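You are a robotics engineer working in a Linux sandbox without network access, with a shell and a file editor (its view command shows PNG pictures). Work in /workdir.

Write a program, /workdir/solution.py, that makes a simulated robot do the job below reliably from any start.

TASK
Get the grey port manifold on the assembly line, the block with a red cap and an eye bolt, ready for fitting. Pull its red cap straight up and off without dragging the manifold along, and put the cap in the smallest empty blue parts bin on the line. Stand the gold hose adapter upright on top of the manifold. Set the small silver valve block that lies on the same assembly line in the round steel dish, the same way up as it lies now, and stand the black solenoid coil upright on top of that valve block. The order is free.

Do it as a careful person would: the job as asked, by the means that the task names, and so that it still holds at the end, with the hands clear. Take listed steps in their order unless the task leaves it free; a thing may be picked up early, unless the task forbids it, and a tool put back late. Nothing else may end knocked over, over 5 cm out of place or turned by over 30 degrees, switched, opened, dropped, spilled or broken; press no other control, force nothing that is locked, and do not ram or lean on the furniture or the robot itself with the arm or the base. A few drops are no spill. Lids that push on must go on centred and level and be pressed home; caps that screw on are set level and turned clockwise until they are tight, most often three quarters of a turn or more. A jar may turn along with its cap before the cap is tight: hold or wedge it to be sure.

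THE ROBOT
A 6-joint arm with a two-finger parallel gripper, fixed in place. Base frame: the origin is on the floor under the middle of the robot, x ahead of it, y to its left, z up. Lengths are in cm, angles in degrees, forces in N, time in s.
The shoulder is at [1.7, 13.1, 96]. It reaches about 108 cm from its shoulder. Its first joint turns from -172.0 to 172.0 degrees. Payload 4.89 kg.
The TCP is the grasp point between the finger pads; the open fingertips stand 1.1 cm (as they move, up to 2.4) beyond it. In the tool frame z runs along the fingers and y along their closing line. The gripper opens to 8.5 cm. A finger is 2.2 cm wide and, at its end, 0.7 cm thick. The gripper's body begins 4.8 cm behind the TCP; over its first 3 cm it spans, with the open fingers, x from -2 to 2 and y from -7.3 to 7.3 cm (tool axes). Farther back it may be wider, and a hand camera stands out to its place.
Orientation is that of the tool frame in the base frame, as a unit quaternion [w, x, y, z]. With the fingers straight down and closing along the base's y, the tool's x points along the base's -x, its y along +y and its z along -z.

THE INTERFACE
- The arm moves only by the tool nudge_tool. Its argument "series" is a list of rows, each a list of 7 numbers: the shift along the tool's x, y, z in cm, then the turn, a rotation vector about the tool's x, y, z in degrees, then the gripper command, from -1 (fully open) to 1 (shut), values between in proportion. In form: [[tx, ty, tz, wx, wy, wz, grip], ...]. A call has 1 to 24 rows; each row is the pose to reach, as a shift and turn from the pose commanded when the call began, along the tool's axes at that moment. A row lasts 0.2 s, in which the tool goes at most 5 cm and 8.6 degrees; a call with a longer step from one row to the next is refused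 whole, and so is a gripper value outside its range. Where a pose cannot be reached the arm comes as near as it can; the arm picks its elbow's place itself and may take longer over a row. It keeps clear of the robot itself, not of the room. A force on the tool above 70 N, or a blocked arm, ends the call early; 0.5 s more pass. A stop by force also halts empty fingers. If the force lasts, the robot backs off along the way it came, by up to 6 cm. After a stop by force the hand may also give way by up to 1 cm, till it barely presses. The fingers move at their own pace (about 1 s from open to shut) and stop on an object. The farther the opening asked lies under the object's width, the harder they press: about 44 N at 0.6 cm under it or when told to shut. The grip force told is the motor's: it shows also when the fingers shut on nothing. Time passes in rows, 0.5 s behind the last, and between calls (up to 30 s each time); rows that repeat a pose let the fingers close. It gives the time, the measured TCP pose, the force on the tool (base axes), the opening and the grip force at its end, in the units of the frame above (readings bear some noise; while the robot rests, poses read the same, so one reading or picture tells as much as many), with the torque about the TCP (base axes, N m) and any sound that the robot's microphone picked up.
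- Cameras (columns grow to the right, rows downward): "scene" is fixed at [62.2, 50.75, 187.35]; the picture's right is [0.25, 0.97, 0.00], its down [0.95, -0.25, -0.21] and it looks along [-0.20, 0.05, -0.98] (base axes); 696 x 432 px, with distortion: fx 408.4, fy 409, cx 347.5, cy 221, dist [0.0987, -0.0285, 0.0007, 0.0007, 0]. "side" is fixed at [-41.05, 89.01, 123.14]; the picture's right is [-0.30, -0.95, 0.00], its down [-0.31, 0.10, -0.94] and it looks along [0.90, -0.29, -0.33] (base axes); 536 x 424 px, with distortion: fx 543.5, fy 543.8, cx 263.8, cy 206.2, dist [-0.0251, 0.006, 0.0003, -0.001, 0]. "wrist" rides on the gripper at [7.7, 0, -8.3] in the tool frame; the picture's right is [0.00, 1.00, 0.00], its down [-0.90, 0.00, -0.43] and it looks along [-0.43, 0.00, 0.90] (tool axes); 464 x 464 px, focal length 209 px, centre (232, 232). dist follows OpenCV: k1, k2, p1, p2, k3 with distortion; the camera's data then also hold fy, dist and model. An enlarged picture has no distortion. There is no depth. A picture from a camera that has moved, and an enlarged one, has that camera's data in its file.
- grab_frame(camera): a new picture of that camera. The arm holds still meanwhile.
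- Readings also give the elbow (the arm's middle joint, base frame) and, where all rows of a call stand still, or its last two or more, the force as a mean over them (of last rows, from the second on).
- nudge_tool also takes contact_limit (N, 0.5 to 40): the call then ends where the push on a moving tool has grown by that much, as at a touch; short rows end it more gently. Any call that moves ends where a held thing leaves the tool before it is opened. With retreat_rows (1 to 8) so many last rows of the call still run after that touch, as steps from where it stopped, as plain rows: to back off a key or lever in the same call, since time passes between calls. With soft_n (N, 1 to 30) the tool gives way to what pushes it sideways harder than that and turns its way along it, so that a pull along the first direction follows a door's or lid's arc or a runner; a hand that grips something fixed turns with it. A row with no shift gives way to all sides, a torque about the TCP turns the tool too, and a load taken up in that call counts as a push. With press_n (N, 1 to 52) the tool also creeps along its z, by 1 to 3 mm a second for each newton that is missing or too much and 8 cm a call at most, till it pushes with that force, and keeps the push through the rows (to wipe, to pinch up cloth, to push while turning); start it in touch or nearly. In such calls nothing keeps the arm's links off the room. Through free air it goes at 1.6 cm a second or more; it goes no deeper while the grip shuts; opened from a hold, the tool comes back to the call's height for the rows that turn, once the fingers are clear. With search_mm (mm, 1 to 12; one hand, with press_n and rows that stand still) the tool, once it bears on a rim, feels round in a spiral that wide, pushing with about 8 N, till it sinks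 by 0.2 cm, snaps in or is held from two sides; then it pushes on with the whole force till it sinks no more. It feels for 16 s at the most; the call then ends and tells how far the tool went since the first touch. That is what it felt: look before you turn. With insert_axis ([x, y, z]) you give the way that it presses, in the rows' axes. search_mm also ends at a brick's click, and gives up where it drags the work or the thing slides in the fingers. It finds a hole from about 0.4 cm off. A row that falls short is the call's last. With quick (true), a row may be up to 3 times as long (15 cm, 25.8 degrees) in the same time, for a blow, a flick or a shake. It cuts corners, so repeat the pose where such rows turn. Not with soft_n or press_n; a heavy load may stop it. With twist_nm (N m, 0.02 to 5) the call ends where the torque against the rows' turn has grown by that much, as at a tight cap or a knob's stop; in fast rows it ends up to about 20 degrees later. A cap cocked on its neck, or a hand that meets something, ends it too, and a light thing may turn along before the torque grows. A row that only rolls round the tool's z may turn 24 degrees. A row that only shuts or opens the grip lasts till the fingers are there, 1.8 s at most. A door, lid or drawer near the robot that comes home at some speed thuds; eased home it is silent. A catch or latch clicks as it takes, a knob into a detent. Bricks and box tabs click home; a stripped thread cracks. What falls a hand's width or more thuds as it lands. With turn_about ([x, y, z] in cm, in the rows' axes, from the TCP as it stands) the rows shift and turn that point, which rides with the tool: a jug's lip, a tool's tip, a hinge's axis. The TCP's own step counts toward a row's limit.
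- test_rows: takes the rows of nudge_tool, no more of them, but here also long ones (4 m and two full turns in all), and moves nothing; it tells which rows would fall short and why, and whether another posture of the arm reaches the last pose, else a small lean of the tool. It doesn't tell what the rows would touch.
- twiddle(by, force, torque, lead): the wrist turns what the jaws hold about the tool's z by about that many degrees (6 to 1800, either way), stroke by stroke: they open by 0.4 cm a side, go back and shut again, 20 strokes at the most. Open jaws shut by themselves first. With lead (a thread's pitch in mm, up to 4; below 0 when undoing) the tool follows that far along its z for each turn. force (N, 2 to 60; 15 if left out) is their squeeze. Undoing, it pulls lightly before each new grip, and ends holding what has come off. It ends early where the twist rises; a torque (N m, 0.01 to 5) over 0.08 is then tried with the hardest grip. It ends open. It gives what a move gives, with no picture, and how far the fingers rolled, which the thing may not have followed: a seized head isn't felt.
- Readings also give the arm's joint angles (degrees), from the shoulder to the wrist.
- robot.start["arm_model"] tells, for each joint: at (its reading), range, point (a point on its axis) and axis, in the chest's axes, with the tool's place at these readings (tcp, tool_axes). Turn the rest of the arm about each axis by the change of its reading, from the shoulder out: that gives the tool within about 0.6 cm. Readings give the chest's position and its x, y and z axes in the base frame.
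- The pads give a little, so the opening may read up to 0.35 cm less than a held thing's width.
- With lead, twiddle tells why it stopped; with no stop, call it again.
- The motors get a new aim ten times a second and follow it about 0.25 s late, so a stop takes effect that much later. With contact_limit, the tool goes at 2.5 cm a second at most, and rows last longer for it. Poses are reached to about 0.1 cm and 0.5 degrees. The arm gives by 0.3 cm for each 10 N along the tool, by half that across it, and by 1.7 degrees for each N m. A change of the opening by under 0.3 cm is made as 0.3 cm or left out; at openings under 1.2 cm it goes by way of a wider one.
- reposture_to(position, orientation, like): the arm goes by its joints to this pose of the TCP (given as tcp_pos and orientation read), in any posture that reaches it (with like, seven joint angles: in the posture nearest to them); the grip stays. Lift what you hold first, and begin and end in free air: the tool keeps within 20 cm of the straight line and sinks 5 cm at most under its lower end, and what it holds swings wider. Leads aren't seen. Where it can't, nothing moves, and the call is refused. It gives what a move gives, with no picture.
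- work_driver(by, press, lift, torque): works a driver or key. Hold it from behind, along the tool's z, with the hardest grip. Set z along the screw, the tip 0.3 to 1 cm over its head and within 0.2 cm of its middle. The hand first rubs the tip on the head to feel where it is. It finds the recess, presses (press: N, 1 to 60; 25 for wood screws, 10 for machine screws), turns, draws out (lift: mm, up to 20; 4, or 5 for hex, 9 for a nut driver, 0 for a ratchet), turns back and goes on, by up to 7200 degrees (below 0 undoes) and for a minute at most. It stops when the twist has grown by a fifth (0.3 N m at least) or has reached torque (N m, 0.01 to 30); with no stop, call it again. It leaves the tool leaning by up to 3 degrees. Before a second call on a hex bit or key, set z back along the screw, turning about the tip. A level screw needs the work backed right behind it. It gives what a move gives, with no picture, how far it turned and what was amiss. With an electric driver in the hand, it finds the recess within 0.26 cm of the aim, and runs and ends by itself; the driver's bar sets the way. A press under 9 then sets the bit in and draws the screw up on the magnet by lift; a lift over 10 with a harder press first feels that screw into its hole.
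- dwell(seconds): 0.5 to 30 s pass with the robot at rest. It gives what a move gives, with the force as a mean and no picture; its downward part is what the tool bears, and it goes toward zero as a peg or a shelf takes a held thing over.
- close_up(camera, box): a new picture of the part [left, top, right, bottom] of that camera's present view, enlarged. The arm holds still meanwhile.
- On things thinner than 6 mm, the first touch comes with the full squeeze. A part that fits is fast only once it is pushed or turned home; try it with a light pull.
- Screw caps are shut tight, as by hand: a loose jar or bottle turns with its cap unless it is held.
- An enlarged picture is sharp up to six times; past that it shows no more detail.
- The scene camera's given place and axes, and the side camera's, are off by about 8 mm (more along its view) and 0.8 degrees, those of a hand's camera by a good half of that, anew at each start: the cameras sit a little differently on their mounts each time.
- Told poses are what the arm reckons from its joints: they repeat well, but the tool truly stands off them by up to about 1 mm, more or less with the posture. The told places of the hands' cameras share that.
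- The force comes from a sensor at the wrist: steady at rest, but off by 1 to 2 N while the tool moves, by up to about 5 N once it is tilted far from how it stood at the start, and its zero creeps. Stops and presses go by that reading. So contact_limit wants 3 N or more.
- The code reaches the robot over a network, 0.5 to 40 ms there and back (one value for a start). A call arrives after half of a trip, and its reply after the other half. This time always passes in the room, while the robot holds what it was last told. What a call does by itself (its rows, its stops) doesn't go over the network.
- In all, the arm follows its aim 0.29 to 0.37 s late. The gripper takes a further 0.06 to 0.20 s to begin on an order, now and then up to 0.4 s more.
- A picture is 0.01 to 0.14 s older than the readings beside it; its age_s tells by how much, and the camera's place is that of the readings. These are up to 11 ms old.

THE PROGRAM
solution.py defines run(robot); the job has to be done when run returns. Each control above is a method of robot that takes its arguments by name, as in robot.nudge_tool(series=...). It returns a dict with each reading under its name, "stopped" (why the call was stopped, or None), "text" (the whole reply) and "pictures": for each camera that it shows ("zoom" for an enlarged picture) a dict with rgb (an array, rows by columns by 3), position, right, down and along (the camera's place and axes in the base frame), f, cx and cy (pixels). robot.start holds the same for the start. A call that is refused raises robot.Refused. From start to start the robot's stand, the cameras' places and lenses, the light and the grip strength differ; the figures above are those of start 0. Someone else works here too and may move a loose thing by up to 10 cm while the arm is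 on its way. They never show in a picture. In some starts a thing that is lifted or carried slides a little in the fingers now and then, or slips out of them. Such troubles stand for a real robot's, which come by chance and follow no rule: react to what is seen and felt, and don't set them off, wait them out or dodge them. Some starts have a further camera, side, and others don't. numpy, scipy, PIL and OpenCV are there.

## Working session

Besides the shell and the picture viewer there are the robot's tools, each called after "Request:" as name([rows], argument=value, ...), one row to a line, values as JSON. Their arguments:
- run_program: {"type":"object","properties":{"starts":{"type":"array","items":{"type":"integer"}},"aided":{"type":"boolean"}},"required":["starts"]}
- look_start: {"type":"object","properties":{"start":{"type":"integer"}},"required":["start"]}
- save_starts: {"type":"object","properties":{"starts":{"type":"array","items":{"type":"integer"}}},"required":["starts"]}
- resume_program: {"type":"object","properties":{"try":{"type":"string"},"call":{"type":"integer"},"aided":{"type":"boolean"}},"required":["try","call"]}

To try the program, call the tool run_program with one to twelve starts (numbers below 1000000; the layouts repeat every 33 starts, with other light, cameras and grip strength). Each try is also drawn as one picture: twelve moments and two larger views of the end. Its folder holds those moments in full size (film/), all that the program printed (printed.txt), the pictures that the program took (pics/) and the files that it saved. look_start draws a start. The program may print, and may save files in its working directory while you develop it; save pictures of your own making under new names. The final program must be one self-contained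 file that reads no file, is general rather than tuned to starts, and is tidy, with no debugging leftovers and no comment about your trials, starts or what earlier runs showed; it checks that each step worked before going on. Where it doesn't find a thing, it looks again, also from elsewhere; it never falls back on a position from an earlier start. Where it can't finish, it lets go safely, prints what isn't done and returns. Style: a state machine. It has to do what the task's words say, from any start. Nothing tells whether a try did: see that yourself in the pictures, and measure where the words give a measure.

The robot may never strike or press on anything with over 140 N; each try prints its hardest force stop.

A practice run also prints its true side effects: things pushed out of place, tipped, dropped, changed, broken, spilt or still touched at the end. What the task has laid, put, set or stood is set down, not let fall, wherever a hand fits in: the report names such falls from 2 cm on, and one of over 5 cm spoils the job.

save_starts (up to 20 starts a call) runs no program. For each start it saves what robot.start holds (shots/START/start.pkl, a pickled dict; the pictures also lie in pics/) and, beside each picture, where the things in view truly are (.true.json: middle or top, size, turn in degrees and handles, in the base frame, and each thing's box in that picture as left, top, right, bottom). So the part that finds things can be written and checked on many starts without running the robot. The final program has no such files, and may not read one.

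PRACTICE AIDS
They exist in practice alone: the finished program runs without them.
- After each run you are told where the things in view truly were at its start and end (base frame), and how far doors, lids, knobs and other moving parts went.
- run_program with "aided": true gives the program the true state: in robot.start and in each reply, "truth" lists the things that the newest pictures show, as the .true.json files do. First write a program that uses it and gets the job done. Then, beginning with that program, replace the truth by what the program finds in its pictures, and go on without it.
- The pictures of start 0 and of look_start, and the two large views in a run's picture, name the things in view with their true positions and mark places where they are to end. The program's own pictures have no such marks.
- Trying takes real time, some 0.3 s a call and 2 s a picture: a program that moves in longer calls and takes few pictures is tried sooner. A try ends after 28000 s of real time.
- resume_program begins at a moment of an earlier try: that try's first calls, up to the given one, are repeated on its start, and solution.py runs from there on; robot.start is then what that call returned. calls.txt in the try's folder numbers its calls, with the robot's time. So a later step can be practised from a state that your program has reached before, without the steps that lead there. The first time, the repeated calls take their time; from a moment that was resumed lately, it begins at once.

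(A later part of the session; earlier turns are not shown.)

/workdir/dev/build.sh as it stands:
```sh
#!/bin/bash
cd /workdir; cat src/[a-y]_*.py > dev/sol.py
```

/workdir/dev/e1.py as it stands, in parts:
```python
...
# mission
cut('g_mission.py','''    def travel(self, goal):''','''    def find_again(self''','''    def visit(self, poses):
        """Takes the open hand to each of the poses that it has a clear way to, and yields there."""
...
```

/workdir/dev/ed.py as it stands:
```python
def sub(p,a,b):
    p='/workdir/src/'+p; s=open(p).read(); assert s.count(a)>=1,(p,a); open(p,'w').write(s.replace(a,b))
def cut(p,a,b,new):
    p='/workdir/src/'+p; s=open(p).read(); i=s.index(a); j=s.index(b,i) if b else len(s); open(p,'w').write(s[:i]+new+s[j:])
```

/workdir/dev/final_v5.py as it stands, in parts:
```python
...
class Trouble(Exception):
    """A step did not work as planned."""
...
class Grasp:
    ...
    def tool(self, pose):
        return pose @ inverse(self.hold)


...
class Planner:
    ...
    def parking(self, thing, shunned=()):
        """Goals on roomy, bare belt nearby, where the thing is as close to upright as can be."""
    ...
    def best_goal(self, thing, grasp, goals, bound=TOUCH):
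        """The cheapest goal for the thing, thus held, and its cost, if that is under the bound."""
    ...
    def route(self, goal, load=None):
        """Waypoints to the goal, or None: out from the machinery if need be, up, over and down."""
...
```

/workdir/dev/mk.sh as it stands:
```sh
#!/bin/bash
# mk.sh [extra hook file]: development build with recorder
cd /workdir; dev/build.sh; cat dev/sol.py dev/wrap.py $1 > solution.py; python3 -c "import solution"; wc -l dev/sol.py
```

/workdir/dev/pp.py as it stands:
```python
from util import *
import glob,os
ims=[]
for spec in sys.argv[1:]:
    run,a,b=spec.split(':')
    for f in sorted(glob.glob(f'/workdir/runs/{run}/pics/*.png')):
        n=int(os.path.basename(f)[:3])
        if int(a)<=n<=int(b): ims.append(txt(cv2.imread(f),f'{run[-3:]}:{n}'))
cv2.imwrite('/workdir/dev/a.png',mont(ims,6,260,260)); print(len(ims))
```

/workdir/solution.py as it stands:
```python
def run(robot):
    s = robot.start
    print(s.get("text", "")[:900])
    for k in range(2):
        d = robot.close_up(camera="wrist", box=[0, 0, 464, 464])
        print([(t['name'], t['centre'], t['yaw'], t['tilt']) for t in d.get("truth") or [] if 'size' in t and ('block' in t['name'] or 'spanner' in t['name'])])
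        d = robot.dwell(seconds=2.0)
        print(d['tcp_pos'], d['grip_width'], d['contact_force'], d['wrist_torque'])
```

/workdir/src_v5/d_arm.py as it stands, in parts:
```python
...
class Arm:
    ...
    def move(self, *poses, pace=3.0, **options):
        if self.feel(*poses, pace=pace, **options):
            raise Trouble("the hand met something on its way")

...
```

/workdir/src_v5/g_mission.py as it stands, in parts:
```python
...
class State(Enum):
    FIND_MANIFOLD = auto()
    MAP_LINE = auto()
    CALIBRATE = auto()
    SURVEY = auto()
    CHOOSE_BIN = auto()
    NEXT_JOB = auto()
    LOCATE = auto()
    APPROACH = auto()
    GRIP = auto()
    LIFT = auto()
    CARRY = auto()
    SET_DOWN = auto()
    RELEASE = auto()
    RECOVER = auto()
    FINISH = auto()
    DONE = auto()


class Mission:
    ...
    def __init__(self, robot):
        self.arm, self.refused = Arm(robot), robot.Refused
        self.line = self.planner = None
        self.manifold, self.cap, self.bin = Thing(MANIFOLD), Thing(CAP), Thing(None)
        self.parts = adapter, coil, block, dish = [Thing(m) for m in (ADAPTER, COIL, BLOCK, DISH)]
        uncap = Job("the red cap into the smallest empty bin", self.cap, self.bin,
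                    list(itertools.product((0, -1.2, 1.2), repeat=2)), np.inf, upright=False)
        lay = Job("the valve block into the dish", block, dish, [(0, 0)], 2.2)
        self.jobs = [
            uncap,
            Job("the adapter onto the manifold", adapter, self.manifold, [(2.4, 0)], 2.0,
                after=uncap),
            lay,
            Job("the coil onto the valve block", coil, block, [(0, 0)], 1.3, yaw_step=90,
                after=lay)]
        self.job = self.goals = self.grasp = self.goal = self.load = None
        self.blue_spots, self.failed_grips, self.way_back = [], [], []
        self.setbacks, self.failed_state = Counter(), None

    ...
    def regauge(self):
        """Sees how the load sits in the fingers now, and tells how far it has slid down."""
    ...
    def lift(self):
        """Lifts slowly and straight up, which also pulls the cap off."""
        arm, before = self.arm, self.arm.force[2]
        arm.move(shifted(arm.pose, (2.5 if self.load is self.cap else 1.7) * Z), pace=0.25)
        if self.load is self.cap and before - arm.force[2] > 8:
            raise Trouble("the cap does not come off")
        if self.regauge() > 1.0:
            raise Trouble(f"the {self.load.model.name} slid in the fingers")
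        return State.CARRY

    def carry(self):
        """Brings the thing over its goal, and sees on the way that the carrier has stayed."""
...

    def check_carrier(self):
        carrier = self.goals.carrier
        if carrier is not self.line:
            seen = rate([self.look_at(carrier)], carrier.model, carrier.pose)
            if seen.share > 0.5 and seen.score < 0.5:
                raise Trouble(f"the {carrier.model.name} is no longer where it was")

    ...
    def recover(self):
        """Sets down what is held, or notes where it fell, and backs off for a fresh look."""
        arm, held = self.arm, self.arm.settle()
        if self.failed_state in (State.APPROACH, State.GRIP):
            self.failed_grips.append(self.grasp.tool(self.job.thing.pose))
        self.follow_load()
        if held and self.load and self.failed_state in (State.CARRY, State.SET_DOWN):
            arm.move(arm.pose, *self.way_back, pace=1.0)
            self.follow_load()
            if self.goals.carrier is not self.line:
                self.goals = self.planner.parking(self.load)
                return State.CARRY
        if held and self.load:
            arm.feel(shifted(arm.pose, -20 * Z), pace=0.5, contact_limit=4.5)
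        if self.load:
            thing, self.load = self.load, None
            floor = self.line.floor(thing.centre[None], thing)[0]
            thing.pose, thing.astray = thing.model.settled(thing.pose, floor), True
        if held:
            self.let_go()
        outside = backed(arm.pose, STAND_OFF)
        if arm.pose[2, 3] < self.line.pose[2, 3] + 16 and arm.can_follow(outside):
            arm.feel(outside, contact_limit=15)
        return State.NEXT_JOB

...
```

Request:
resume_program(try="026_start11993", call=233, aided=true)

```text
start 11993: the program ran to its end; ended at 218 s after 4 calls; force stops 0; side effects: block is still touched; picture: runs/028_start11993/film.png
truly, at the start (base frame, cm): port manifold middle [62.0, 20.0, 80.8], turned 0.0 degrees; port cap middle [65.0, 20.0, 84.7], turned 0.0 degrees; parts bin middle [76.5, 40.5, 81.0], turned 0.0 degrees; hose adapter middle [56.0, 5.0, 79.9], turned 0.0 degrees; valve block middle [79.3, -21.4, 80.5], turned 20.0 degrees; steel parts dish middle [56.0, -23.0, 80.1], turned 0.0 degrees; new solenoid coil middle [58.0, -6.6, 80.6], turned 0.0 degrees; lifting eye bolt middle [58.7, 20.0, 85.6], turned 0.0 degrees; assembly line stop button middle [36.5, 6.0, 76.5], slid to 0.0 (shut 0.0, open 1.0)
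truly, at the end (base frame, cm): port manifold middle [62.0, 20.0, 80.8], turned 0.0 degrees; port cap middle [76.4, 40.6, 79.4], turned 15.0 degrees; parts bin middle [76.5, 40.5, 81.0], turned 0.0 degrees; hose adapter middle [64.5, 20.0, 85.5], turned 0.0 degrees; valve block middle [74.7, -21.4, 81.0], turned 19.0 degrees; steel parts dish middle [56.0, -23.0, 80.1], turned 0.0 degrees; new solenoid coil middle [58.0, -6.6, 80.6], turned 0.0 degrees; ring spanner middle [71.6, -17.4, 78.5], turned 70.0 degrees; ball bearing middle [77.3, -3.4, 78.9], turned 0.0 degrees; pump body middle [91.8, -20.0, 90.7], turned -90.0 degrees; pump body middle [91.2, -48.0, 90.7], turned -91.0 degrees; pump body middle [91.0, 12.1, 90.7], turned -93.0 degrees; lifting eye bolt middle [58.7, 20.0, 85.6], turned 0.0 degrees
truly, parts that move: assembly line stop button slides from 0 (shut) to 10 (open) mm: 0 at the start, 0 to 0 on the way, 0 at the end
time_s: 213.3
tcp_pos: [74.83, -21.56, 84.27]
orientation: [0.379, -0.161, 0.909, 0.063]
contact_force: [1.1, -0.2, -1.0]
wrist_torque: [-0.11, -0.15, -0.09]
grip_width: 5.17
grasp_force: 1.0
joint angles: [-40.4, 38.8, 0.0, 106.7, 172.2, 52.1, -51.2]
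elbow: [26.7, -16.71, 129.1]
joints allow a turn about the tool's z of: [220.0, -120.0]
chest position: [-0.01, 0.01, 95.98]
chest axes: [[1.0, 0.0, 0.0], [0.0, 1.0, 0.0], [0.0, 0.0, 1.0]]
stopped in row 4: the force on the tool changed by as much as was asked; the commanded pose now lies on the row's line, as far along as the tool got
[('valve block', [74.7, -21.5, 81.0], 19.0, 7), ('ring spanner', [71.7, -17.4, 78.5], 70.0, 0)]
[74.83, -21.53, 84.23] 5.11 [1.9, -1.0, 3.4] [-0.11, -0.13, 0.01]
[('valve block', [74.7, -21.4, 81.0], 19.0, 7), ('ring spanner', [71.6, -17.4, 78.5], 70.0, 0)]
[74.82, -21.51, 84.23] 5.11 [1.8, -0.4, 2.6] [-0.19, -0.41, -0.25]
```

```bash
cd /workdir; export PYTHONPATH=/workdir/dev:$PYTHONPATH; cp dev/final_v5.py solution.py; python3 - <<'E'
from ed import *
g='g_mission.py'
sub(g,'''    LIFT = auto()
''','''    LIFT = auto()
    PLAN_ROUTE = auto()
    DRAW_OUT = auto()
''')
sub(g,'''        self.blue_spots, self.failed_grips, self.way_back = [], [], []
''','''        self.blue_spots, self.failed_grips, self.way, self.way_back = [], [], [], []
''')
cut(g,'''        return State.CARRY

    def carry(self):''','''    def check_carrier(self):''','''        return State.PLAN_ROUTE

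    def plan_route(self):
        """Chooses the goal that suits the thing as it is held, and the way there."""
        self.way_back = []
        self.goal, _ = self.planner.best_goal(self.load, self.grasp, self.goals)
        self.way = self.goal is not None and self.planner.route(
            shifted(self.grasp.tool(self.goal), 2 * Z), self.load)
        if not self.way:
            raise Trouble(f"there is no way to set the {self.load.model.name} down")
        return State.DRAW_OUT

    def draw_out(self):
        """Takes the thing clear of what stands round it, and up to the height of its way."""
        self.arm.move(*self.way[:2], pace=2.0, contact_limit=10)
        return State.CARRY

    def carry(self):
        """Brings the thing over its goal, and sees on the way that the carrier has stayed."""
        slid = self.regauge() * Z
        for waypoint in (shifted(pose, slid) for pose in self.way[1:3]):
            self.arm.move(waypoint, pace=2.0, contact_limit=10)
            self.way_back.insert(0, waypoint)
            self.check_carrier()
        return State.SET_DOWN

''')
sub(g,'''        if held and self.load and self.failed_state in (State.CARRY, State.SET_DOWN):
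''','''        under_way = self.failed_state in (State.PLAN_ROUTE, State.CARRY, State.SET_DOWN)
        if held and self.load and under_way:
''')
sub(g,'''                self.goals = self.planner.parking(self.load)
                return State.CARRY
''','''                self.goals = self.planner.parking(self.load)
                return State.PLAN_ROUTE
''')
sub('d_arm.py','the hand met something on its way','an unexpected force stopped the hand')
E
diff <(cat src_v5/[a-y]_*.py) <(cat src/[a-y]_*.py); grep -n "carry" dev/hook_drop.py dev/hook_move.py dev/h.py dev/hook_lay.py | head; python3 dev/pp.py 026_start12104:240:335
```

```text
707c707
<             raise Trouble("the hand met something on its way")
---
>             raise Trouble("an unexpected force stopped the hand")
1114a1115,1116
>     PLAN_ROUTE = auto()
>     DRAW_OUT = auto()
1142c1144
<         self.blue_spots, self.failed_grips, self.way_back = [], [], []
---
>         self.blue_spots, self.failed_grips, self.way, self.way_back = [], [], [], []
1491c1493
<         return State.CARRY
---
>         return State.PLAN_ROUTE
1493,1495c1495,1497
<     def carry(self):
<         """Brings the thing over its goal, and sees on the way that the carrier has stayed."""
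<         arm, self.way_back = self.arm, []
---
>     def plan_route(self):
>         """Chooses the goal that suits the thing as it is held, and the way there."""
>         self.way_back = []
1497c1499
<         way = self.goal is not None and self.planner.route(
---
>         self.way = self.goal is not None and self.planner.route(
1499c1501
<         if not way:
---
>         if not self.way:
1501,1502c1503,1511
<         out, up, over, _ = way
<         arm.move(out, up, pace=2.0, contact_limit=10)
---
>         return State.DRAW_OUT
> 
>     def draw_out(self):
>         """Takes the thing clear of what stands round it, and up to the height of its way."""
>         self.arm.move(*self.way[:2], pace=2.0, contact_limit=10)
>         return State.CARRY
> 
>     def carry(self):
>         """Brings the thing over its goal, and sees on the way that the carrier has stayed."""
1504,1505c1513,1514
<         for waypoint in (shifted(up, slid), shifted(over, slid)):
<             arm.move(waypoint, pace=2.0, contact_limit=10)
---
>         for waypoint in (shifted(pose, slid) for pose in self.way[1:3]):
>             self.arm.move(waypoint, pace=2.0, contact_limit=10)
1548c1557,1558
<         if held and self.load and self.failed_state in (State.CARRY, State.SET_DOWN):
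---
>         under_way = self.failed_state in (State.PLAN_ROUTE, State.CARRY, State.SET_DOWN)
>         if held and self.load and under_way:
1553c1563
<                 return State.CARRY
---
>                 return State.PLAN_ROUTE
dev/hook_drop.py:3:_carry = Mission.carry
dev/hook_drop.py:4:def carry(self):
dev/hook_drop.py:10:        CUR['dropped'].add(name); return _carry(self)
dev/hook_drop.py:24:Mission.carry = carry
dev/hook_move.py:3:_carry = Mission.carry
dev/hook_move.py:4:def carry(self):
dev/hook_move.py:18:    return _carry(self)
dev/hook_move.py:19:Mission.carry = carry
dev/h.py:3:_carry = Mission.carry
dev/h.py:4:def carry(self):
22
```

View /workdir/dev/a.png

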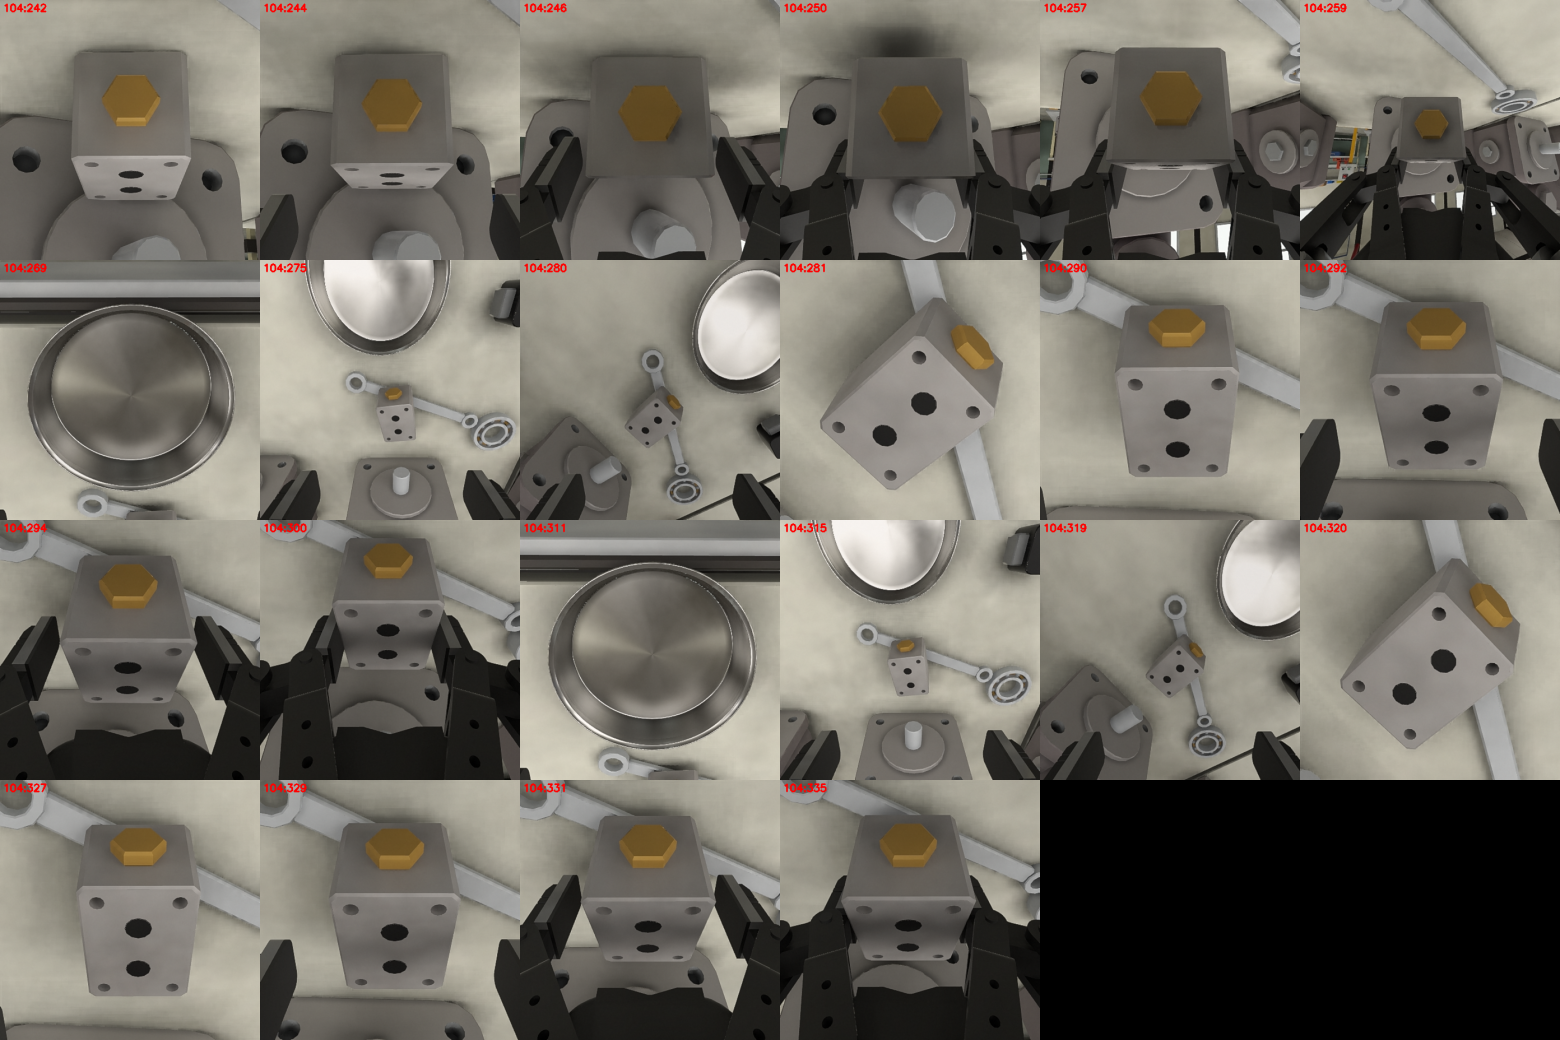

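```bash
cd /workdir; cat > dev/hook_paths.py <<'E'

# development hook: one forced setback at the end of each of these states, for some things
def _forced(name, things):
    original = getattr(Mission, name)
    def state(self):
        result = original(self)
        key = (name, self.load.model.name)
        if key[1] in things and key not in CUR:
            CUR[key] = 1
            raise Trouble(f"forced {key}")
        return result
    setattr(Mission, name, state)
_forced('draw_out', ('valve block', 'red cap'))
_forced('plan_route', ('hose adapter',))
_forced('carry', ('solenoid coil',))
E
dev/mk.sh dev/hook_paths.py
```

```text
1587 dev/sol.py
```

Request:
run_program(starts=[50,51,52], aided=true)

```text
start 50: the program ran to its end; ended at 485 s after 467 calls; force stops 0; side effects: none; picture: runs/029_start50/film.png
truly, at the start (base frame, cm): port manifold middle [62.0, 20.0, 80.8], turned 0.0 degrees; port cap middle [65.0, 20.0, 84.7], turned 0.0 degrees; parts bin middle [76.5, 40.5, 81.0], turned 0.0 degrees; hose adapter middle [56.0, 5.0, 79.9], turned 0.0 degrees; valve block middle [79.3, -21.4, 80.5], turned 20.0 degrees; steel parts dish middle [56.0, -23.0, 80.1], turned 0.0 degrees; new solenoid coil middle [58.0, -6.6, 80.6], turned 0.0 degrees; lifting eye bolt middle [58.7, 20.0, 85.6], turned 0.0 degrees; assembly line stop button middle [36.5, 6.0, 76.5], slid to 0.0 (shut 0.0, open 1.0); ball bearing middle [77.3, -3.4, 78.9], turned 0.0 degrees; ring spanner middle [71.8, -17.5, 78.5], turned 70.0 degrees; pump body middle [91.0, 12.1, 90.7], turned -93.0 degrees
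truly, at the end (base frame, cm): port manifold middle [62.0, 20.0, 80.8], turned 0.0 degrees; port cap middle [75.3, 40.5, 79.4], turned 29.0 degrees; parts bin middle [76.5, 40.5, 81.0], turned 0.0 degrees; hose adapter middle [64.4, 20.1, 85.5], turned 0.0 degrees; valve block middle [55.7, -23.0, 81.9], turned 15.0 degrees; steel parts dish middle [56.0, -23.0, 80.1], turned 0.0 degrees; new solenoid coil middle [55.8, -23.7, 87.0], turned 15.0 degrees; ring spanner middle [71.7, -17.4, 78.5], turned 70.0 degrees; ball bearing middle [77.3, -3.4, 78.9], turned 0.0 degrees
truly, parts that move: assembly line stop button slides from 0 (shut) to 10 (open) mm: 0 at the start, 0 to 0 on the way, 0 at the end
Setback in DRAW_OUT: forced ('draw_out', 'red cap').
Setback in PLAN_ROUTE: forced ('plan_route', 'hose adapter').
Setback in DRAW_OUT: forced ('draw_out', 'valve block').
Setback in CARRY: forced ('carry', 'solenoid coil').
All done.

start 51: the program ran to its end; ended at 536 s after 517 calls; force stops 0; side effects: none; picture: runs/029_start51/film.png
truly, at the start (base frame, cm): port manifold middle [33.2, 61.5, 80.8], turned 45.0 degrees; port cap middle [35.4, 63.6, 84.7], turned 45.0 degrees; parts bin middle [29.0, 86.2, 81.0], turned 45.0 degrees; hose adapter middle [39.6, 46.7, 79.9], turned 45.0 degrees; valve block middle [74.8, 44.5, 80.5], turned 65.0 degrees; steel parts dish middle [59.4, 26.9, 80.1], turned 45.0 degrees; new solenoid coil middle [49.2, 39.9, 80.6], turned 45.0 degrees; lifting eye bolt middle [30.9, 59.2, 85.6], turned 45.0 degrees; assembly line stop button middle [25.1, 33.6, 76.5], slid to 0.0 (shut 0.0, open 1.0)
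truly, at the end (base frame, cm): port manifold middle [33.2, 61.5, 80.8], turned 45.0 degrees; port cap middle [29.0, 86.2, 79.4], turned 76.0 degrees; parts bin middle [29.0, 86.2, 81.0], turned 45.0 degrees; hose adapter middle [34.8, 63.2, 85.5], turned 75.0 degrees; valve block middle [59.4, 26.7, 81.9], turned 60.0 degrees; steel parts dish middle [59.4, 26.9, 80.1], turned 45.0 degrees; new solenoid coil middle [59.9, 26.3, 87.0], turned 60.0 degrees; ring spanner middle [66.6, 41.9, 78.5], turned 115.0 degrees; ball bearing middle [60.6, 55.8, 78.9], turned 45.0 degrees
truly, parts that move: assembly line stop button slides from 0 (shut) to 10 (open) mm: 0 at the start, 0 to 0 on the way, 0 at the end
Setback in DRAW_OUT: forced ('draw_out', 'red cap').
Setback in PLAN_ROUTE: forced ('plan_route', 'hose adapter').
Setback in DRAW_OUT: forced ('draw_out', 'valve block').
Setback in CARRY: forced ('carry', 'solenoid coil').
Setback in DRAW_OUT: it slipped out of the fingers.
All done.

start 52: the program ran to its end; ended at 519 s after 469 calls; force stops 0; side effects: none; picture: runs/029_start52/film.png
truly, at the start (base frame, cm): port manifold middle [62.0, 10.0, 80.8], turned 0.0 degrees; port cap middle [65.0, 10.0, 84.7], turned 0.0 degrees; parts bin middle [76.5, 30.5, 81.0], turned 0.0 degrees; hose adapter middle [56.0, -5.0, 79.9], turned 0.0 degrees; valve block middle [79.3, -31.4, 80.5], turned 20.0 degrees; steel parts dish middle [56.0, -33.0, 80.1], turned 0.0 degrees; new solenoid coil middle [58.0, -16.6, 80.6], turned 0.0 degrees; lifting eye bolt middle [58.7, 10.0, 85.6], turned 0.0 degrees
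truly, at the end (base frame, cm): port manifold middle [62.0, 10.0, 80.8], turned 0.0 degrees; port cap middle [76.3, 30.5, 79.4], turned 29.0 degrees; parts bin middle [76.5, 30.5, 81.0], turned 0.0 degrees; hose adapter middle [64.3, 10.0, 85.5], turned -1.0 degrees; valve block middle [55.7, -33.0, 81.9], turned 15.0 degrees; steel parts dish middle [56.0, -33.0, 80.1], turned 0.0 degrees; new solenoid coil middle [55.7, -33.7, 87.0], turned 15.0 degrees; ring spanner middle [71.7, -27.5, 78.5], turned 70.0 degrees
truly, parts that move: assembly line stop button slides from 0 (shut) to 10 (open) mm: 0 at the start, 0 to 0 on the way, 0 at the end
Setback in DRAW_OUT: forced ('draw_out', 'red cap').
Setback in PLAN_ROUTE: forced ('plan_route', 'hose adapter').
Setback in DRAW_OUT: forced ('draw_out', 'valve block').
Setback in CARRY: forced ('carry', 'solenoid coil').
All done.
```

```bash
cd /workdir; dev/build.sh; cp dev/sol.py solution.py; cp solution.py dev/final_v6.py; cp -r src src_v6; awk 'length>100' solution.py; python3 -c "import solution"; grep -c -E "truth|pickle|open\(" solution.py; tail -5 solution.py
```

```text
0
        return State.DONE


def run(robot):
    Mission(robot).run()
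```

Request:
run_program(starts=[200,201,202,203,204,205,206,207,208,209,210,211])

```text
start 200: the program ran to its end; ended at 287 s after 308 calls; force stops 0; side effects: none; picture: runs/030_start200/film.png
truly, at the start (base frame, cm): port manifold middle [62.0, 20.0, 80.8], turned 0.0 degrees; port cap middle [65.0, 20.0, 84.7], turned 0.0 degrees; parts bin middle [76.5, 40.5, 81.0], turned 0.0 degrees; hose adapter middle [56.0, 5.0, 79.9], turned 0.0 degrees; valve block middle [79.3, -21.4, 80.5], turned 20.0 degrees; steel parts dish middle [56.0, -23.0, 80.1], turned 0.0 degrees; new solenoid coil middle [58.0, -6.6, 80.6], turned 0.0 degrees; ring spanner middle [71.8, -17.5, 78.5], turned 70.0 degrees; ball bearing middle [77.3, -3.4, 78.9], turned 0.0 degrees
truly, at the end (base frame, cm): port manifold middle [62.0, 20.0, 80.8], turned 0.0 degrees; port cap middle [76.5, 40.5, 79.4], turned 30.0 degrees; parts bin middle [76.5, 40.5, 81.0], turned 0.0 degrees; hose adapter middle [64.5, 20.0, 85.5], turned -1.0 degrees; valve block middle [56.0, -23.1, 81.9], turned 15.0 degrees; steel parts dish middle [56.0, -23.0, 80.1], turned 0.0 degrees; new solenoid coil middle [56.0, -23.7, 87.0], turned 15.0 degrees; ring spanner middle [71.8, -17.5, 78.5], turned 70.0 degrees
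truly, parts that move: assembly line stop button slides from 0 (shut) to 10 (open) mm: 0 at the start, 0 to 0 on the way, 0 at the end
All done.

start 201: the program ran to its end; ended at 388 s after 399 calls; force stops 0; side effects: none; picture: runs/030_start201/film.png
truly, at the start (base frame, cm): port manifold middle [33.2, 61.5, 80.8], turned 45.0 degrees; port cap middle [35.4, 63.6, 84.7], turned 45.0 degrees; parts bin middle [29.0, 86.2, 81.0], turned 45.0 degrees; hose adapter middle [39.6, 46.7, 79.9], turned 45.0 degrees; valve block middle [74.7, 44.5, 80.5], turned 65.0 degrees; steel parts dish middle [59.4, 26.9, 80.1], turned 45.0 degrees; new solenoid coil middle [49.2, 39.9, 80.6], turned 45.0 degrees
truly, at the end (base frame, cm): port manifold middle [33.2, 61.5, 80.8], turned 45.0 degrees; port cap middle [28.8, 86.0, 79.4], turned 60.0 degrees; parts bin middle [29.0, 86.3, 81.0], turned 45.0 degrees; hose adapter middle [35.0, 63.2, 85.5], turned 53.0 degrees; valve block middle [59.3, 26.7, 81.9], turned 60.0 degrees; steel parts dish middle [59.4, 26.9, 80.1], turned 45.0 degrees; new solenoid coil middle [59.8, 26.3, 87.0], turned 60.0 degrees; ring spanner middle [65.6, 41.4, 78.5], turned 114.0 degrees; ball bearing middle [60.6, 55.8, 78.9], turned 45.0 degrees
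truly, parts that move: assembly line stop button slides from 0 (shut) to 10 (open) mm: 0 at the start, 0 to 0 on the way, 0 at the end
Setback in DRAW_OUT: an unexpected force stopped the hand.
Setback in LIFT: the valve block slid in the fingers.
All done.

start 202: the program ran to its end; ended at 279 s after 304 calls; force stops 0; side effects: none; picture: runs/030_start202/film.png
truly, at the start (base frame, cm): port manifold middle [62.0, 10.0, 80.8], turned 0.0 degrees; port cap middle [65.0, 10.0, 84.7], turned 0.0 degrees; parts bin middle [76.5, 30.5, 81.0], turned 0.0 degrees; hose adapter middle [56.0, -5.0, 79.9], turned 0.0 degrees; valve block middle [79.3, -31.4, 80.5], turned 20.0 degrees; steel parts dish middle [56.0, -33.0, 80.1], turned 0.0 degrees; new solenoid coil middle [58.0, -16.6, 80.6], turned 0.0 degrees; lifting eye bolt middle [58.7, 10.0, 85.6], turned 0.0 degrees; ring spanner middle [71.8, -27.5, 78.5], turned 70.0 degrees; ball bearing middle [77.3, -13.4, 78.9], turned 0.0 degrees; assembly line stop button middle [36.5, -4.0, 76.5], slid to 0.0 (shut 0.0, open 1.0)
truly, at the end (base frame, cm): port manifold middle [62.0, 10.0, 80.8], turned 0.0 degrees; port cap middle [76.4, 30.6, 79.4], turned 15.0 degrees; parts bin middle [76.5, 30.5, 81.0], turned 0.0 degrees; hose adapter middle [64.4, 10.1, 85.5], turned 0.0 degrees; valve block middle [55.7, -33.0, 81.9], turned 15.0 degrees; steel parts dish middle [56.0, -33.0, 80.1], turned 0.0 degrees; new solenoid coil middle [55.8, -33.5, 87.0], turned 15.0 degrees; ring spanner middle [71.8, -27.5, 78.5], turned 70.0 degrees
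truly, parts that move: assembly line stop button slides from 0 (shut) to 10 (open) mm: 0 at the start, 0 to 0 on the way, 0 at the end
All done.

start 203: the program ran to its end; ended at 293 s after 306 calls; force stops 0; side effects: none; picture: runs/030_start203/film.png
truly, at the start (base frame, cm): port manifold middle [62.0, 20.0, 80.8], turned 0.0 degrees; port cap middle [65.0, 20.0, 84.7], turned 0.0 degrees; parts bin middle [76.5, 40.5, 81.0], turned 0.0 degrees; hose adapter middle [56.0, 5.0, 79.9], turned 0.0 degrees; valve block middle [79.3, -21.4, 80.5], turned 20.0 degrees; steel parts dish middle [56.0, -23.0, 80.1], turned 0.0 degrees; new solenoid coil middle [58.0, -6.6, 80.6], turned 0.0 degrees; lifting eye bolt middle [58.7, 20.0, 85.6], turned 0.0 degrees; assembly line stop button middle [36.5, 6.0, 76.5], slid to 0.0 (shut 0.0, open 1.0)
truly, at the end (base frame, cm): port manifold middle [62.0, 20.0, 80.8], turned 0.0 degrees; port cap middle [76.3, 40.5, 79.4], turned 15.0 degrees; parts bin middle [76.5, 40.5, 81.0], turned 0.0 degrees; hose adapter middle [64.4, 20.1, 85.5], turned 0.0 degrees; valve block middle [55.7, -23.0, 81.9], turned 15.0 degrees; steel parts dish middle [56.0, -23.0, 80.1], turned 0.0 degrees; new solenoid coil middle [55.7, -23.6, 87.0], turned 14.0 degrees; ring spanner middle [71.8, -17.5, 78.5], turned 70.0 degrees
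truly, parts that move: assembly line stop button slides from 0 (shut) to 10 (open) mm: 0 at the start, 0 to 0 on the way, 0 at the end
All done.

start 204: the program ran to its end; ended at 384 s after 387 calls; force stops 0; side effects: test adapter tipped; test adapter on the floor; test adapter was dropped, not set down; picture: runs/030_start204/film.png
truly, at the start (base frame, cm): port manifold middle [33.2, 61.5, 80.8], turned 45.0 degrees; port cap middle [35.4, 63.6, 84.7], turned 45.0 degrees; parts bin middle [29.0, 86.2, 81.0], turned 45.0 degrees; hose adapter middle [39.6, 46.7, 79.9], turned 45.0 degrees; valve block middle [74.8, 44.5, 80.5], turned 65.0 degrees; steel parts dish middle [59.4, 26.9, 80.1], turned 45.0 degrees; new solenoid coil middle [49.2, 39.9, 80.6], turned 45.0 degrees; assembly line stop button middle [25.1, 33.6, 76.5], slid to 0.0 (shut 0.0, open 1.0); lifting eye bolt middle [30.9, 59.2, 85.6], turned 45.0 degrees
truly, at the end (base frame, cm): port manifold middle [33.2, 61.5, 80.8], turned 45.0 degrees; port cap middle [29.0, 86.2, 79.4], turned 29.0 degrees; parts bin middle [29.0, 86.2, 81.0], turned 45.0 degrees; hose adapter middle [87.6, -88.6, 1.3], turned -17.0 degrees; valve block middle [59.4, 26.7, 81.9], turned 60.0 degrees; steel parts dish middle [59.4, 26.9, 80.1], turned 45.0 degrees; new solenoid coil middle [59.8, 26.3, 87.0], turned 60.0 degrees; ring spanner middle [66.7, 41.9, 78.5], turned 115.0 degrees
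truly, parts that move: assembly line stop button slides from 0 (shut) to 10 (open) mm: 0 at the start, 0 to 0 on the way, 0 at the end
Setback in DRAW_OUT: it slipped out of the fingers.
Setback in LOCATE: the hose adapter is not to be found.
Setback in LOCATE: the hose adapter is not to be found.
Setback in LOCATE: the hose adapter is not to be found.
Not done: the adapter onto the manifold.

start 205: the program ran to its end; ended at 278 s after 295 calls; force stops 0; side effects: none; picture: runs/030_start205/film.png
truly, at the start (base frame, cm): port manifold middle [62.0, 10.0, 80.8], turned 0.0 degrees; port cap middle [65.0, 10.0, 84.7], turned 0.0 degrees; parts bin middle [76.5, 30.5, 81.0], turned 0.0 degrees; hose adapter middle [56.0, -5.0, 79.9], turned 0.0 degrees; valve block middle [79.3, -31.4, 80.5], turned 20.0 degrees; steel parts dish middle [56.0, -33.0, 80.1], turned 0.0 degrees; new solenoid coil middle [58.0, -16.6, 80.6], turned 0.0 degrees; lifting eye bolt middle [58.7, 10.0, 85.6], turned 0.0 degrees; assembly line stop button middle [36.5, -4.0, 76.5], slid to 0.0 (shut 0.0, open 1.0)
truly, at the end (base frame, cm): port manifold middle [62.0, 10.0, 80.8], turned 0.0 degrees; port cap middle [76.5, 30.4, 79.4], turned -15.0 degrees; parts bin middle [76.5, 30.5, 81.0], turned 0.0 degrees; hose adapter middle [64.5, 9.9, 85.5], turned 0.0 degrees; valve block middle [55.7, -33.0, 81.9], turned 15.0 degrees; steel parts dish middle [56.0, -33.0, 80.1], turned 0.0 degrees; new solenoid coil middle [55.9, -33.7, 87.0], turned 15.0 degrees; ring spanner middle [71.8, -27.5, 78.5], turned 70.0 degrees
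truly, parts that move: assembly line stop button slides from 0 (shut) to 10 (open) mm: 0 at the start, 0 to 0 on the way, 0 at the end
All done.

start 206: the program ran to its end; ended at 294 s after 319 calls; force stops 0; side effects: none; picture: runs/030_start206/film.png
truly, at the start (base frame, cm): port manifold middle [62.0, 20.0, 80.8], turned 0.0 degrees; port cap middle [65.0, 20.0, 84.7], turned 0.0 degrees; parts bin middle [76.5, 40.5, 81.0], turned 0.0 degrees; hose adapter middle [56.0, 5.0, 79.9], turned 0.0 degrees; valve block middle [79.3, -21.4, 80.5], turned 20.0 degrees; steel parts dish middle [56.0, -23.0, 80.1], turned 0.0 degrees; new solenoid coil middle [58.0, -6.6, 80.6], turned 0.0 degrees; ring spanner middle [71.8, -17.5, 78.5], turned 70.0 degrees
truly, at the end (base frame, cm): port manifold middle [62.0, 20.0, 80.8], turned 0.0 degrees; port cap middle [75.2, 40.4, 79.4], turned 30.0 degrees; parts bin middle [76.5, 40.5, 81.0], turned 0.0 degrees; hose adapter middle [64.3, 20.0, 85.5], turned 0.0 degrees; valve block middle [55.7, -23.1, 81.9], turned 15.0 degrees; steel parts dish middle [56.0, -23.0, 80.1], turned 0.0 degrees; new solenoid coil middle [55.8, -23.7, 87.0], turned 15.0 degrees; ring spanner middle [71.8, -17.5, 78.5], turned 70.0 degrees; ball bearing middle [77.3, -3.4, 78.9], turned 0.0 degrees
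truly, parts that move: assembly line stop button slides from 0 (shut) to 10 (open) mm: 0 at the start, 0 to 0 on the way, 0 at the end
All done.

start 207: the program ran to its end; ended at 282 s after 303 calls; force stops 0; side effects: none; picture: runs/030_start207/film.png
truly, at the start (base frame, cm): port manifold middle [33.2, 61.5, 80.8], turned 45.0 degrees; port cap middle [35.4, 63.6, 84.7], turned 45.0 degrees; parts bin middle [29.0, 86.2, 81.0], turned 45.0 degrees; hose adapter middle [39.6, 46.7, 79.9], turned 45.0 degrees; valve block middle [74.8, 44.5, 80.5], turned 65.0 degrees; steel parts dish middle [59.4, 26.9, 80.1], turned 45.0 degrees; new solenoid coil middle [49.2, 39.9, 80.6], turned 45.0 degrees; lifting eye bolt middle [30.9, 59.2, 85.6], turned 45.0 degrees; assembly line stop button middle [25.1, 33.6, 76.5], slid to 0.0 (shut 0.0, open 1.0); ball bearing middle [60.6, 55.8, 78.9], turned 45.0 degrees
truly, at the end (base frame, cm): port manifold middle [33.2, 61.5, 80.8], turned 45.0 degrees; port cap middle [29.0, 86.3, 79.4], turned 29.0 degrees; parts bin middle [29.0, 86.2, 81.0], turned 45.0 degrees; hose adapter middle [34.9, 63.3, 85.5], turned 45.0 degrees; valve block middle [59.3, 26.8, 81.9], turned 60.0 degrees; steel parts dish middle [59.4, 26.9, 80.1], turned 45.0 degrees; new solenoid coil middle [59.7, 26.6, 87.0], turned 60.0 degrees; ring spanner middle [66.7, 41.9, 78.5], turned 115.0 degrees
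truly, parts that move: assembly line stop button slides from 0 (shut) to 10 (open) mm: 0 at the start, 0 to 0 on the way, 0 at the end
All done.

start 208: the program ran to its end; ended at 287 s after 308 calls; force stops 0; side effects: none; picture: runs/030_start208/film.png
truly, at the start (base frame, cm): port manifold middle [62.0, 10.0, 80.8], turned 0.0 degrees; port cap middle [65.0, 10.0, 84.7], turned 0.0 degrees; parts bin middle [76.5, 30.5, 81.0], turned 0.0 degrees; hose adapter middle [56.0, -5.0, 79.9], turned 0.0 degrees; valve block middle [79.3, -31.4, 80.5], turned 20.0 degrees; steel parts dish middle [56.0, -33.0, 80.1], turned 0.0 degrees; new solenoid coil middle [58.0, -16.6, 80.6], turned 0.0 degrees; lifting eye bolt middle [58.7, 10.0, 85.6], turned 0.0 degrees; assembly line stop button middle [36.5, -4.0, 76.5], slid to 0.0 (shut 0.0, open 1.0)
truly, at the end (base frame, cm): port manifold middle [62.0, 10.0, 80.8], turned 0.0 degrees; port cap middle [76.5, 30.5, 79.4], turned -15.0 degrees; parts bin middle [76.5, 30.5, 81.0], turned 0.0 degrees; hose adapter middle [64.4, 10.0, 85.5], turned 1.0 degrees; valve block middle [55.7, -33.1, 81.9], turned 15.0 degrees; steel parts dish middle [56.0, -33.0, 80.1], turned 0.0 degrees; new solenoid coil middle [55.7, -33.7, 87.0], turned 15.0 degrees; ring spanner middle [71.8, -27.5, 78.5], turned 70.0 degrees
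truly, parts that move: assembly line stop button slides from 0 (shut) to 10 (open) mm: 0 at the start, 0 to 0 on the way, 0 at the end
All done.

start 209: the program ran to its end; ended at 286 s after 300 calls; force stops 0; side effects: none; picture: runs/030_start209/film.png
truly, at the start (base frame, cm): port manifold middle [62.0, 20.0, 80.8], turned 0.0 degrees; port cap middle [65.0, 20.0, 84.7], turned 0.0 degrees; parts bin middle [76.5, 40.5, 81.0], turned 0.0 degrees; hose adapter middle [56.0, 5.0, 79.9], turned 0.0 degrees; valve block middle [79.3, -21.4, 80.5], turned 20.0 degrees; steel parts dish middle [56.0, -23.0, 80.1], turned 0.0 degrees; new solenoid coil middle [58.0, -6.6, 80.6], turned 0.0 degrees; lifting eye bolt middle [58.7, 20.0, 85.6], turned 0.0 degrees; assembly line stop button middle [36.5, 6.0, 76.5], slid to 0.0 (shut 0.0, open 1.0); ball bearing middle [77.3, -3.4, 78.9], turned 0.0 degrees; pump body middle [91.0, 12.1, 90.7], turned -93.0 degrees
truly, at the end (base frame, cm): port manifold middle [62.0, 20.0, 80.8], turned 0.0 degrees; port cap middle [76.3, 40.6, 79.4], turned -26.0 degrees; parts bin middle [76.5, 40.5, 81.0], turned 0.0 degrees; hose adapter middle [64.3, 19.9, 85.5], turned -5.0 degrees; valve block middle [55.8, -22.9, 81.9], turned 15.0 degrees; steel parts dish middle [56.0, -23.0, 80.1], turned 0.0 degrees; new solenoid coil middle [55.8, -23.5, 87.0], turned 15.0 degrees; ring spanner middle [71.8, -17.5, 78.5], turned 70.0 degrees; ball bearing middle [77.3, -3.4, 78.9], turned 0.0 degrees
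truly, parts that move: assembly line stop button slides from 0 (shut) to 10 (open) mm: 0 at the start, 0 to 0 on the way, 0 at the end
All done.

start 210: the program ran to its end; ended at 281 s after 306 calls; force stops 0; side effects: none; picture: runs/030_start210/film.png
truly, at the start (base frame, cm): port manifold middle [33.2, 61.5, 80.8], turned 45.0 degrees; port cap middle [35.4, 63.6, 84.7], turned 45.0 degrees; parts bin middle [29.0, 86.2, 81.0], turned 45.0 degrees; hose adapter middle [39.6, 46.7, 79.9], turned 45.0 degrees; valve block middle [74.7, 44.5, 80.5], turned 65.0 degrees; steel parts dish middle [59.4, 26.9, 80.1], turned 45.0 degrees; new solenoid coil middle [49.2, 39.9, 80.6], turned 45.0 degrees; lifting eye bolt middle [30.9, 59.2, 85.6], turned 45.0 degrees; assembly line stop button middle [25.1, 33.6, 76.5], slid to 0.0 (shut 0.0, open 1.0)
truly, at the end (base frame, cm): port manifold middle [33.2, 61.5, 80.8], turned 45.0 degrees; port cap middle [29.0, 86.2, 79.4], turned 75.0 degrees; parts bin middle [29.0, 86.3, 81.0], turned 45.0 degrees; hose adapter middle [34.9, 63.2, 85.5], turned 45.0 degrees; valve block middle [59.4, 26.8, 81.9], turned 60.0 degrees; steel parts dish middle [59.4, 26.9, 80.1], turned 45.0 degrees; new solenoid coil middle [59.9, 26.4, 87.0], turned 60.0 degrees; ring spanner middle [66.7, 41.9, 78.5], turned 115.0 degrees
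truly, parts that move: assembly line stop button slides from 0 (shut) to 10 (open) mm: 0 at the start, 0 to 0 on the way, 0 at the end
All done.

start 211: the program ran to its end; ended at 287 s after 317 calls; force stops 0; side effects: none; picture: runs/030_start211/film.png
truly, at the start (base frame, cm): port manifold middle [62.0, 10.0, 80.8], turned 0.0 degrees; port cap middle [65.0, 10.0, 84.7], turned 0.0 degrees; parts bin middle [76.5, 30.5, 81.0], turned 0.0 degrees; hose adapter middle [56.0, -5.0, 79.9], turned 0.0 degrees; valve block middle [79.3, -31.4, 80.5], turned 20.0 degrees; steel parts dish middle [56.0, -33.0, 80.1], turned 0.0 degrees; new solenoid coil middle [58.0, -16.6, 80.6], turned 0.0 degrees; lifting eye bolt middle [58.7, 10.0, 85.6], turned 0.0 degrees; pump casing middle [94.0, 27.0, 92.0], turned -90.0 degrees; assembly line stop button middle [36.5, -4.0, 76.5], slid to 0.0 (shut 0.0, open 1.0); pump body middle [91.0, 2.1, 90.7], turned -93.0 degrees; ball bearing middle [77.3, -13.4, 78.9], turned 0.0 degrees
truly, at the end (base frame, cm): port manifold middle [62.0, 10.0, 80.8], turned 0.0 degrees; port cap middle [76.3, 30.5, 79.4], turned -15.0 degrees; parts bin middle [76.5, 30.5, 81.0], turned 0.0 degrees; hose adapter middle [64.5, 10.1, 85.5], turned 0.0 degrees; valve block middle [56.0, -33.0, 81.9], turned 15.0 degrees; steel parts dish middle [56.0, -33.0, 80.1], turned 0.0 degrees; new solenoid coil middle [56.0, -33.6, 87.0], turned 15.0 degrees; ring spanner middle [71.8, -27.5, 78.5], turned 70.0 degrees; ball bearing middle [77.3, -13.4, 78.9], turned 0.0 degrees
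truly, parts that move: assembly line stop button slides from 0 (shut) to 10 (open) mm: 0 at the start, 0 to 0 on the way, 0 at the end
All done.
```

```bash
cd /workdir; export PYTHONPATH=/workdir/dev:$PYTHONPATH; n=$(grep -m1 dwell runs/030_start204/calls.txt | cut -d' ' -f1); sed -n "$((n-14)),$((n+3))p" runs/030_start204/calls.txt | tr '\n' ';'; cat > solution.py <<'E'
import cv2
def run(robot):
    s = robot.start
    print(s.get("text", "")[:800])
    for k in range(6):
        d = robot.grab_frame(camera="scene")
        print(d.get('time_s'), [(t['centre'], t['yaw'], t['tilt']) for t in d.get("truth") or [] if 'size' in t and 'adapter' in t['name']])
        d = robot.grab_frame(camera="wrist")
        print(d.get('time_s'), [(t['centre'], t['yaw'], t['tilt']) for t in d.get("truth") or [] if 'size' in t and 'adapter' in t['name']])
E
```

```text
182 140.0 s nudge_tool;183 141.5 s nudge_tool;184 141.5 s close_up;185 145.2 s nudge_tool;186 145.2 s close_up;187 147.1 s nudge_tool;188 147.1 s close_up;189 148.6 s nudge_tool;190 150.6 s nudge_tool;191 150.6 s close_up;192 150.9 s test_rows;193 150.9 s test_rows;194 150.9 s test_rows;195 153.9 s nudge_tool;196 156.4 s dwell;197 156.4 s test_rows;198 161.1 s nudge_tool;199 163.1 s nudge_tool;
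```

Request:
resume_program(try="030_start204", call=195, aided=true)

```text
start 204: the program ran to its end; ended at 154 s after 12 calls; force stops 0; side effects: test adapter tipped; test adapter on the floor; test adapter was dropped, not set down; picture: runs/031_start204/film.png
truly, at the start (base frame, cm): port manifold middle [33.2, 61.5, 80.8], turned 45.0 degrees; port cap middle [35.4, 63.6, 84.7], turned 45.0 degrees; parts bin middle [29.0, 86.2, 81.0], turned 45.0 degrees; hose adapter middle [39.6, 46.7, 79.9], turned 45.0 degrees; valve block middle [74.8, 44.5, 80.5], turned 65.0 degrees; steel parts dish middle [59.4, 26.9, 80.1], turned 45.0 degrees; new solenoid coil middle [49.2, 39.9, 80.6], turned 45.0 degrees; assembly line stop button middle [25.1, 33.6, 76.5], slid to 0.0 (shut 0.0, open 1.0); lifting eye bolt middle [30.9, 59.2, 85.6], turned 45.0 degrees
truly, at the end (base frame, cm): port manifold middle [33.2, 61.5, 80.8], turned 45.0 degrees; port cap middle [29.0, 86.2, 79.4], turned 29.0 degrees; parts bin middle [29.0, 86.2, 81.0], turned 45.0 degrees; hose adapter middle [28.2, 46.2, 79.1], turned -142.0 degrees; valve block middle [74.8, 44.5, 80.5], turned 65.0 degrees; steel parts dish middle [59.4, 26.9, 80.1], turned 45.0 degrees; new solenoid coil middle [49.2, 39.9, 80.6], turned 45.0 degrees; lifting eye bolt middle [30.9, 59.2, 85.6], turned 45.0 degrees; assembly line stop button middle [25.1, 33.6, 76.5], slid to 0.0 (shut 0.0, open 1.0); ball bearing middle [60.6, 55.8, 78.9], turned 45.0 degrees; ring spanner middle [66.7, 41.9, 78.5], turned 115.0 degrees; pump body middle [59.4, 76.5, 90.7], turned -48.0 degrees
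truly, parts that move: assembly line stop button slides from 0 (shut) to 10 (open) mm: 0 at the start, 0 to 0 on the way, 0 at the end
time_s: 153.9
tcp_pos: [39.5, 46.46, 89.72]
orientation: [0.041, -0.382, 0.923, 0.018]
contact_force: [0.1, 0.1, -0.2]
wrist_torque: [0.0, 0.03, 0.0]
grip_width: 0.0
grasp_force: 17.6
joint angles: [40.5, 16.8, 0.0, 110.4, 132.4, 89.5, -4.5]
elbow: [14.9, 8.5, 136.69]
joints allow a turn about the tool's z of: [180.0, -170.0]
chest position: [-0.0, 0.0, 96.02]
chest axes: [[1.0, 0.0, 0.0], [0.0, 1.0, 0.0], [0.0, 0.0, 1.0]]
stopped in row 4: the held thing left the tool; the commanded pose is now the measured one
None [([29.7, 46.5, 79.6], -165.0, 65)]
None [([29.3, 46.6, 79.5], -149.0, 49)]
None [([29.3, 46.6, 79.5], -149.0, 49)]
None [([29.0, 46.7, 79.5], -144.0, 48)]
None [([28.9, 46.8, 79.4], -141.0, 48)]
None [([28.7, 46.8, 79.5], -138.0, 50)]
None [([28.7, 46.8, 79.5], -138.0, 50)]
None [([28.5, 46.7, 79.4], -135.0, 54)]
None [([28.4, 46.7, 79.4], -135.0, 55)]
None [([28.4, 46.6, 79.3], -135.0, 58)]
None [([28.3, 46.5, 79.3], -136.0, 60)]
None [([28.2, 46.2, 79.1], -142.0, 68)]
```

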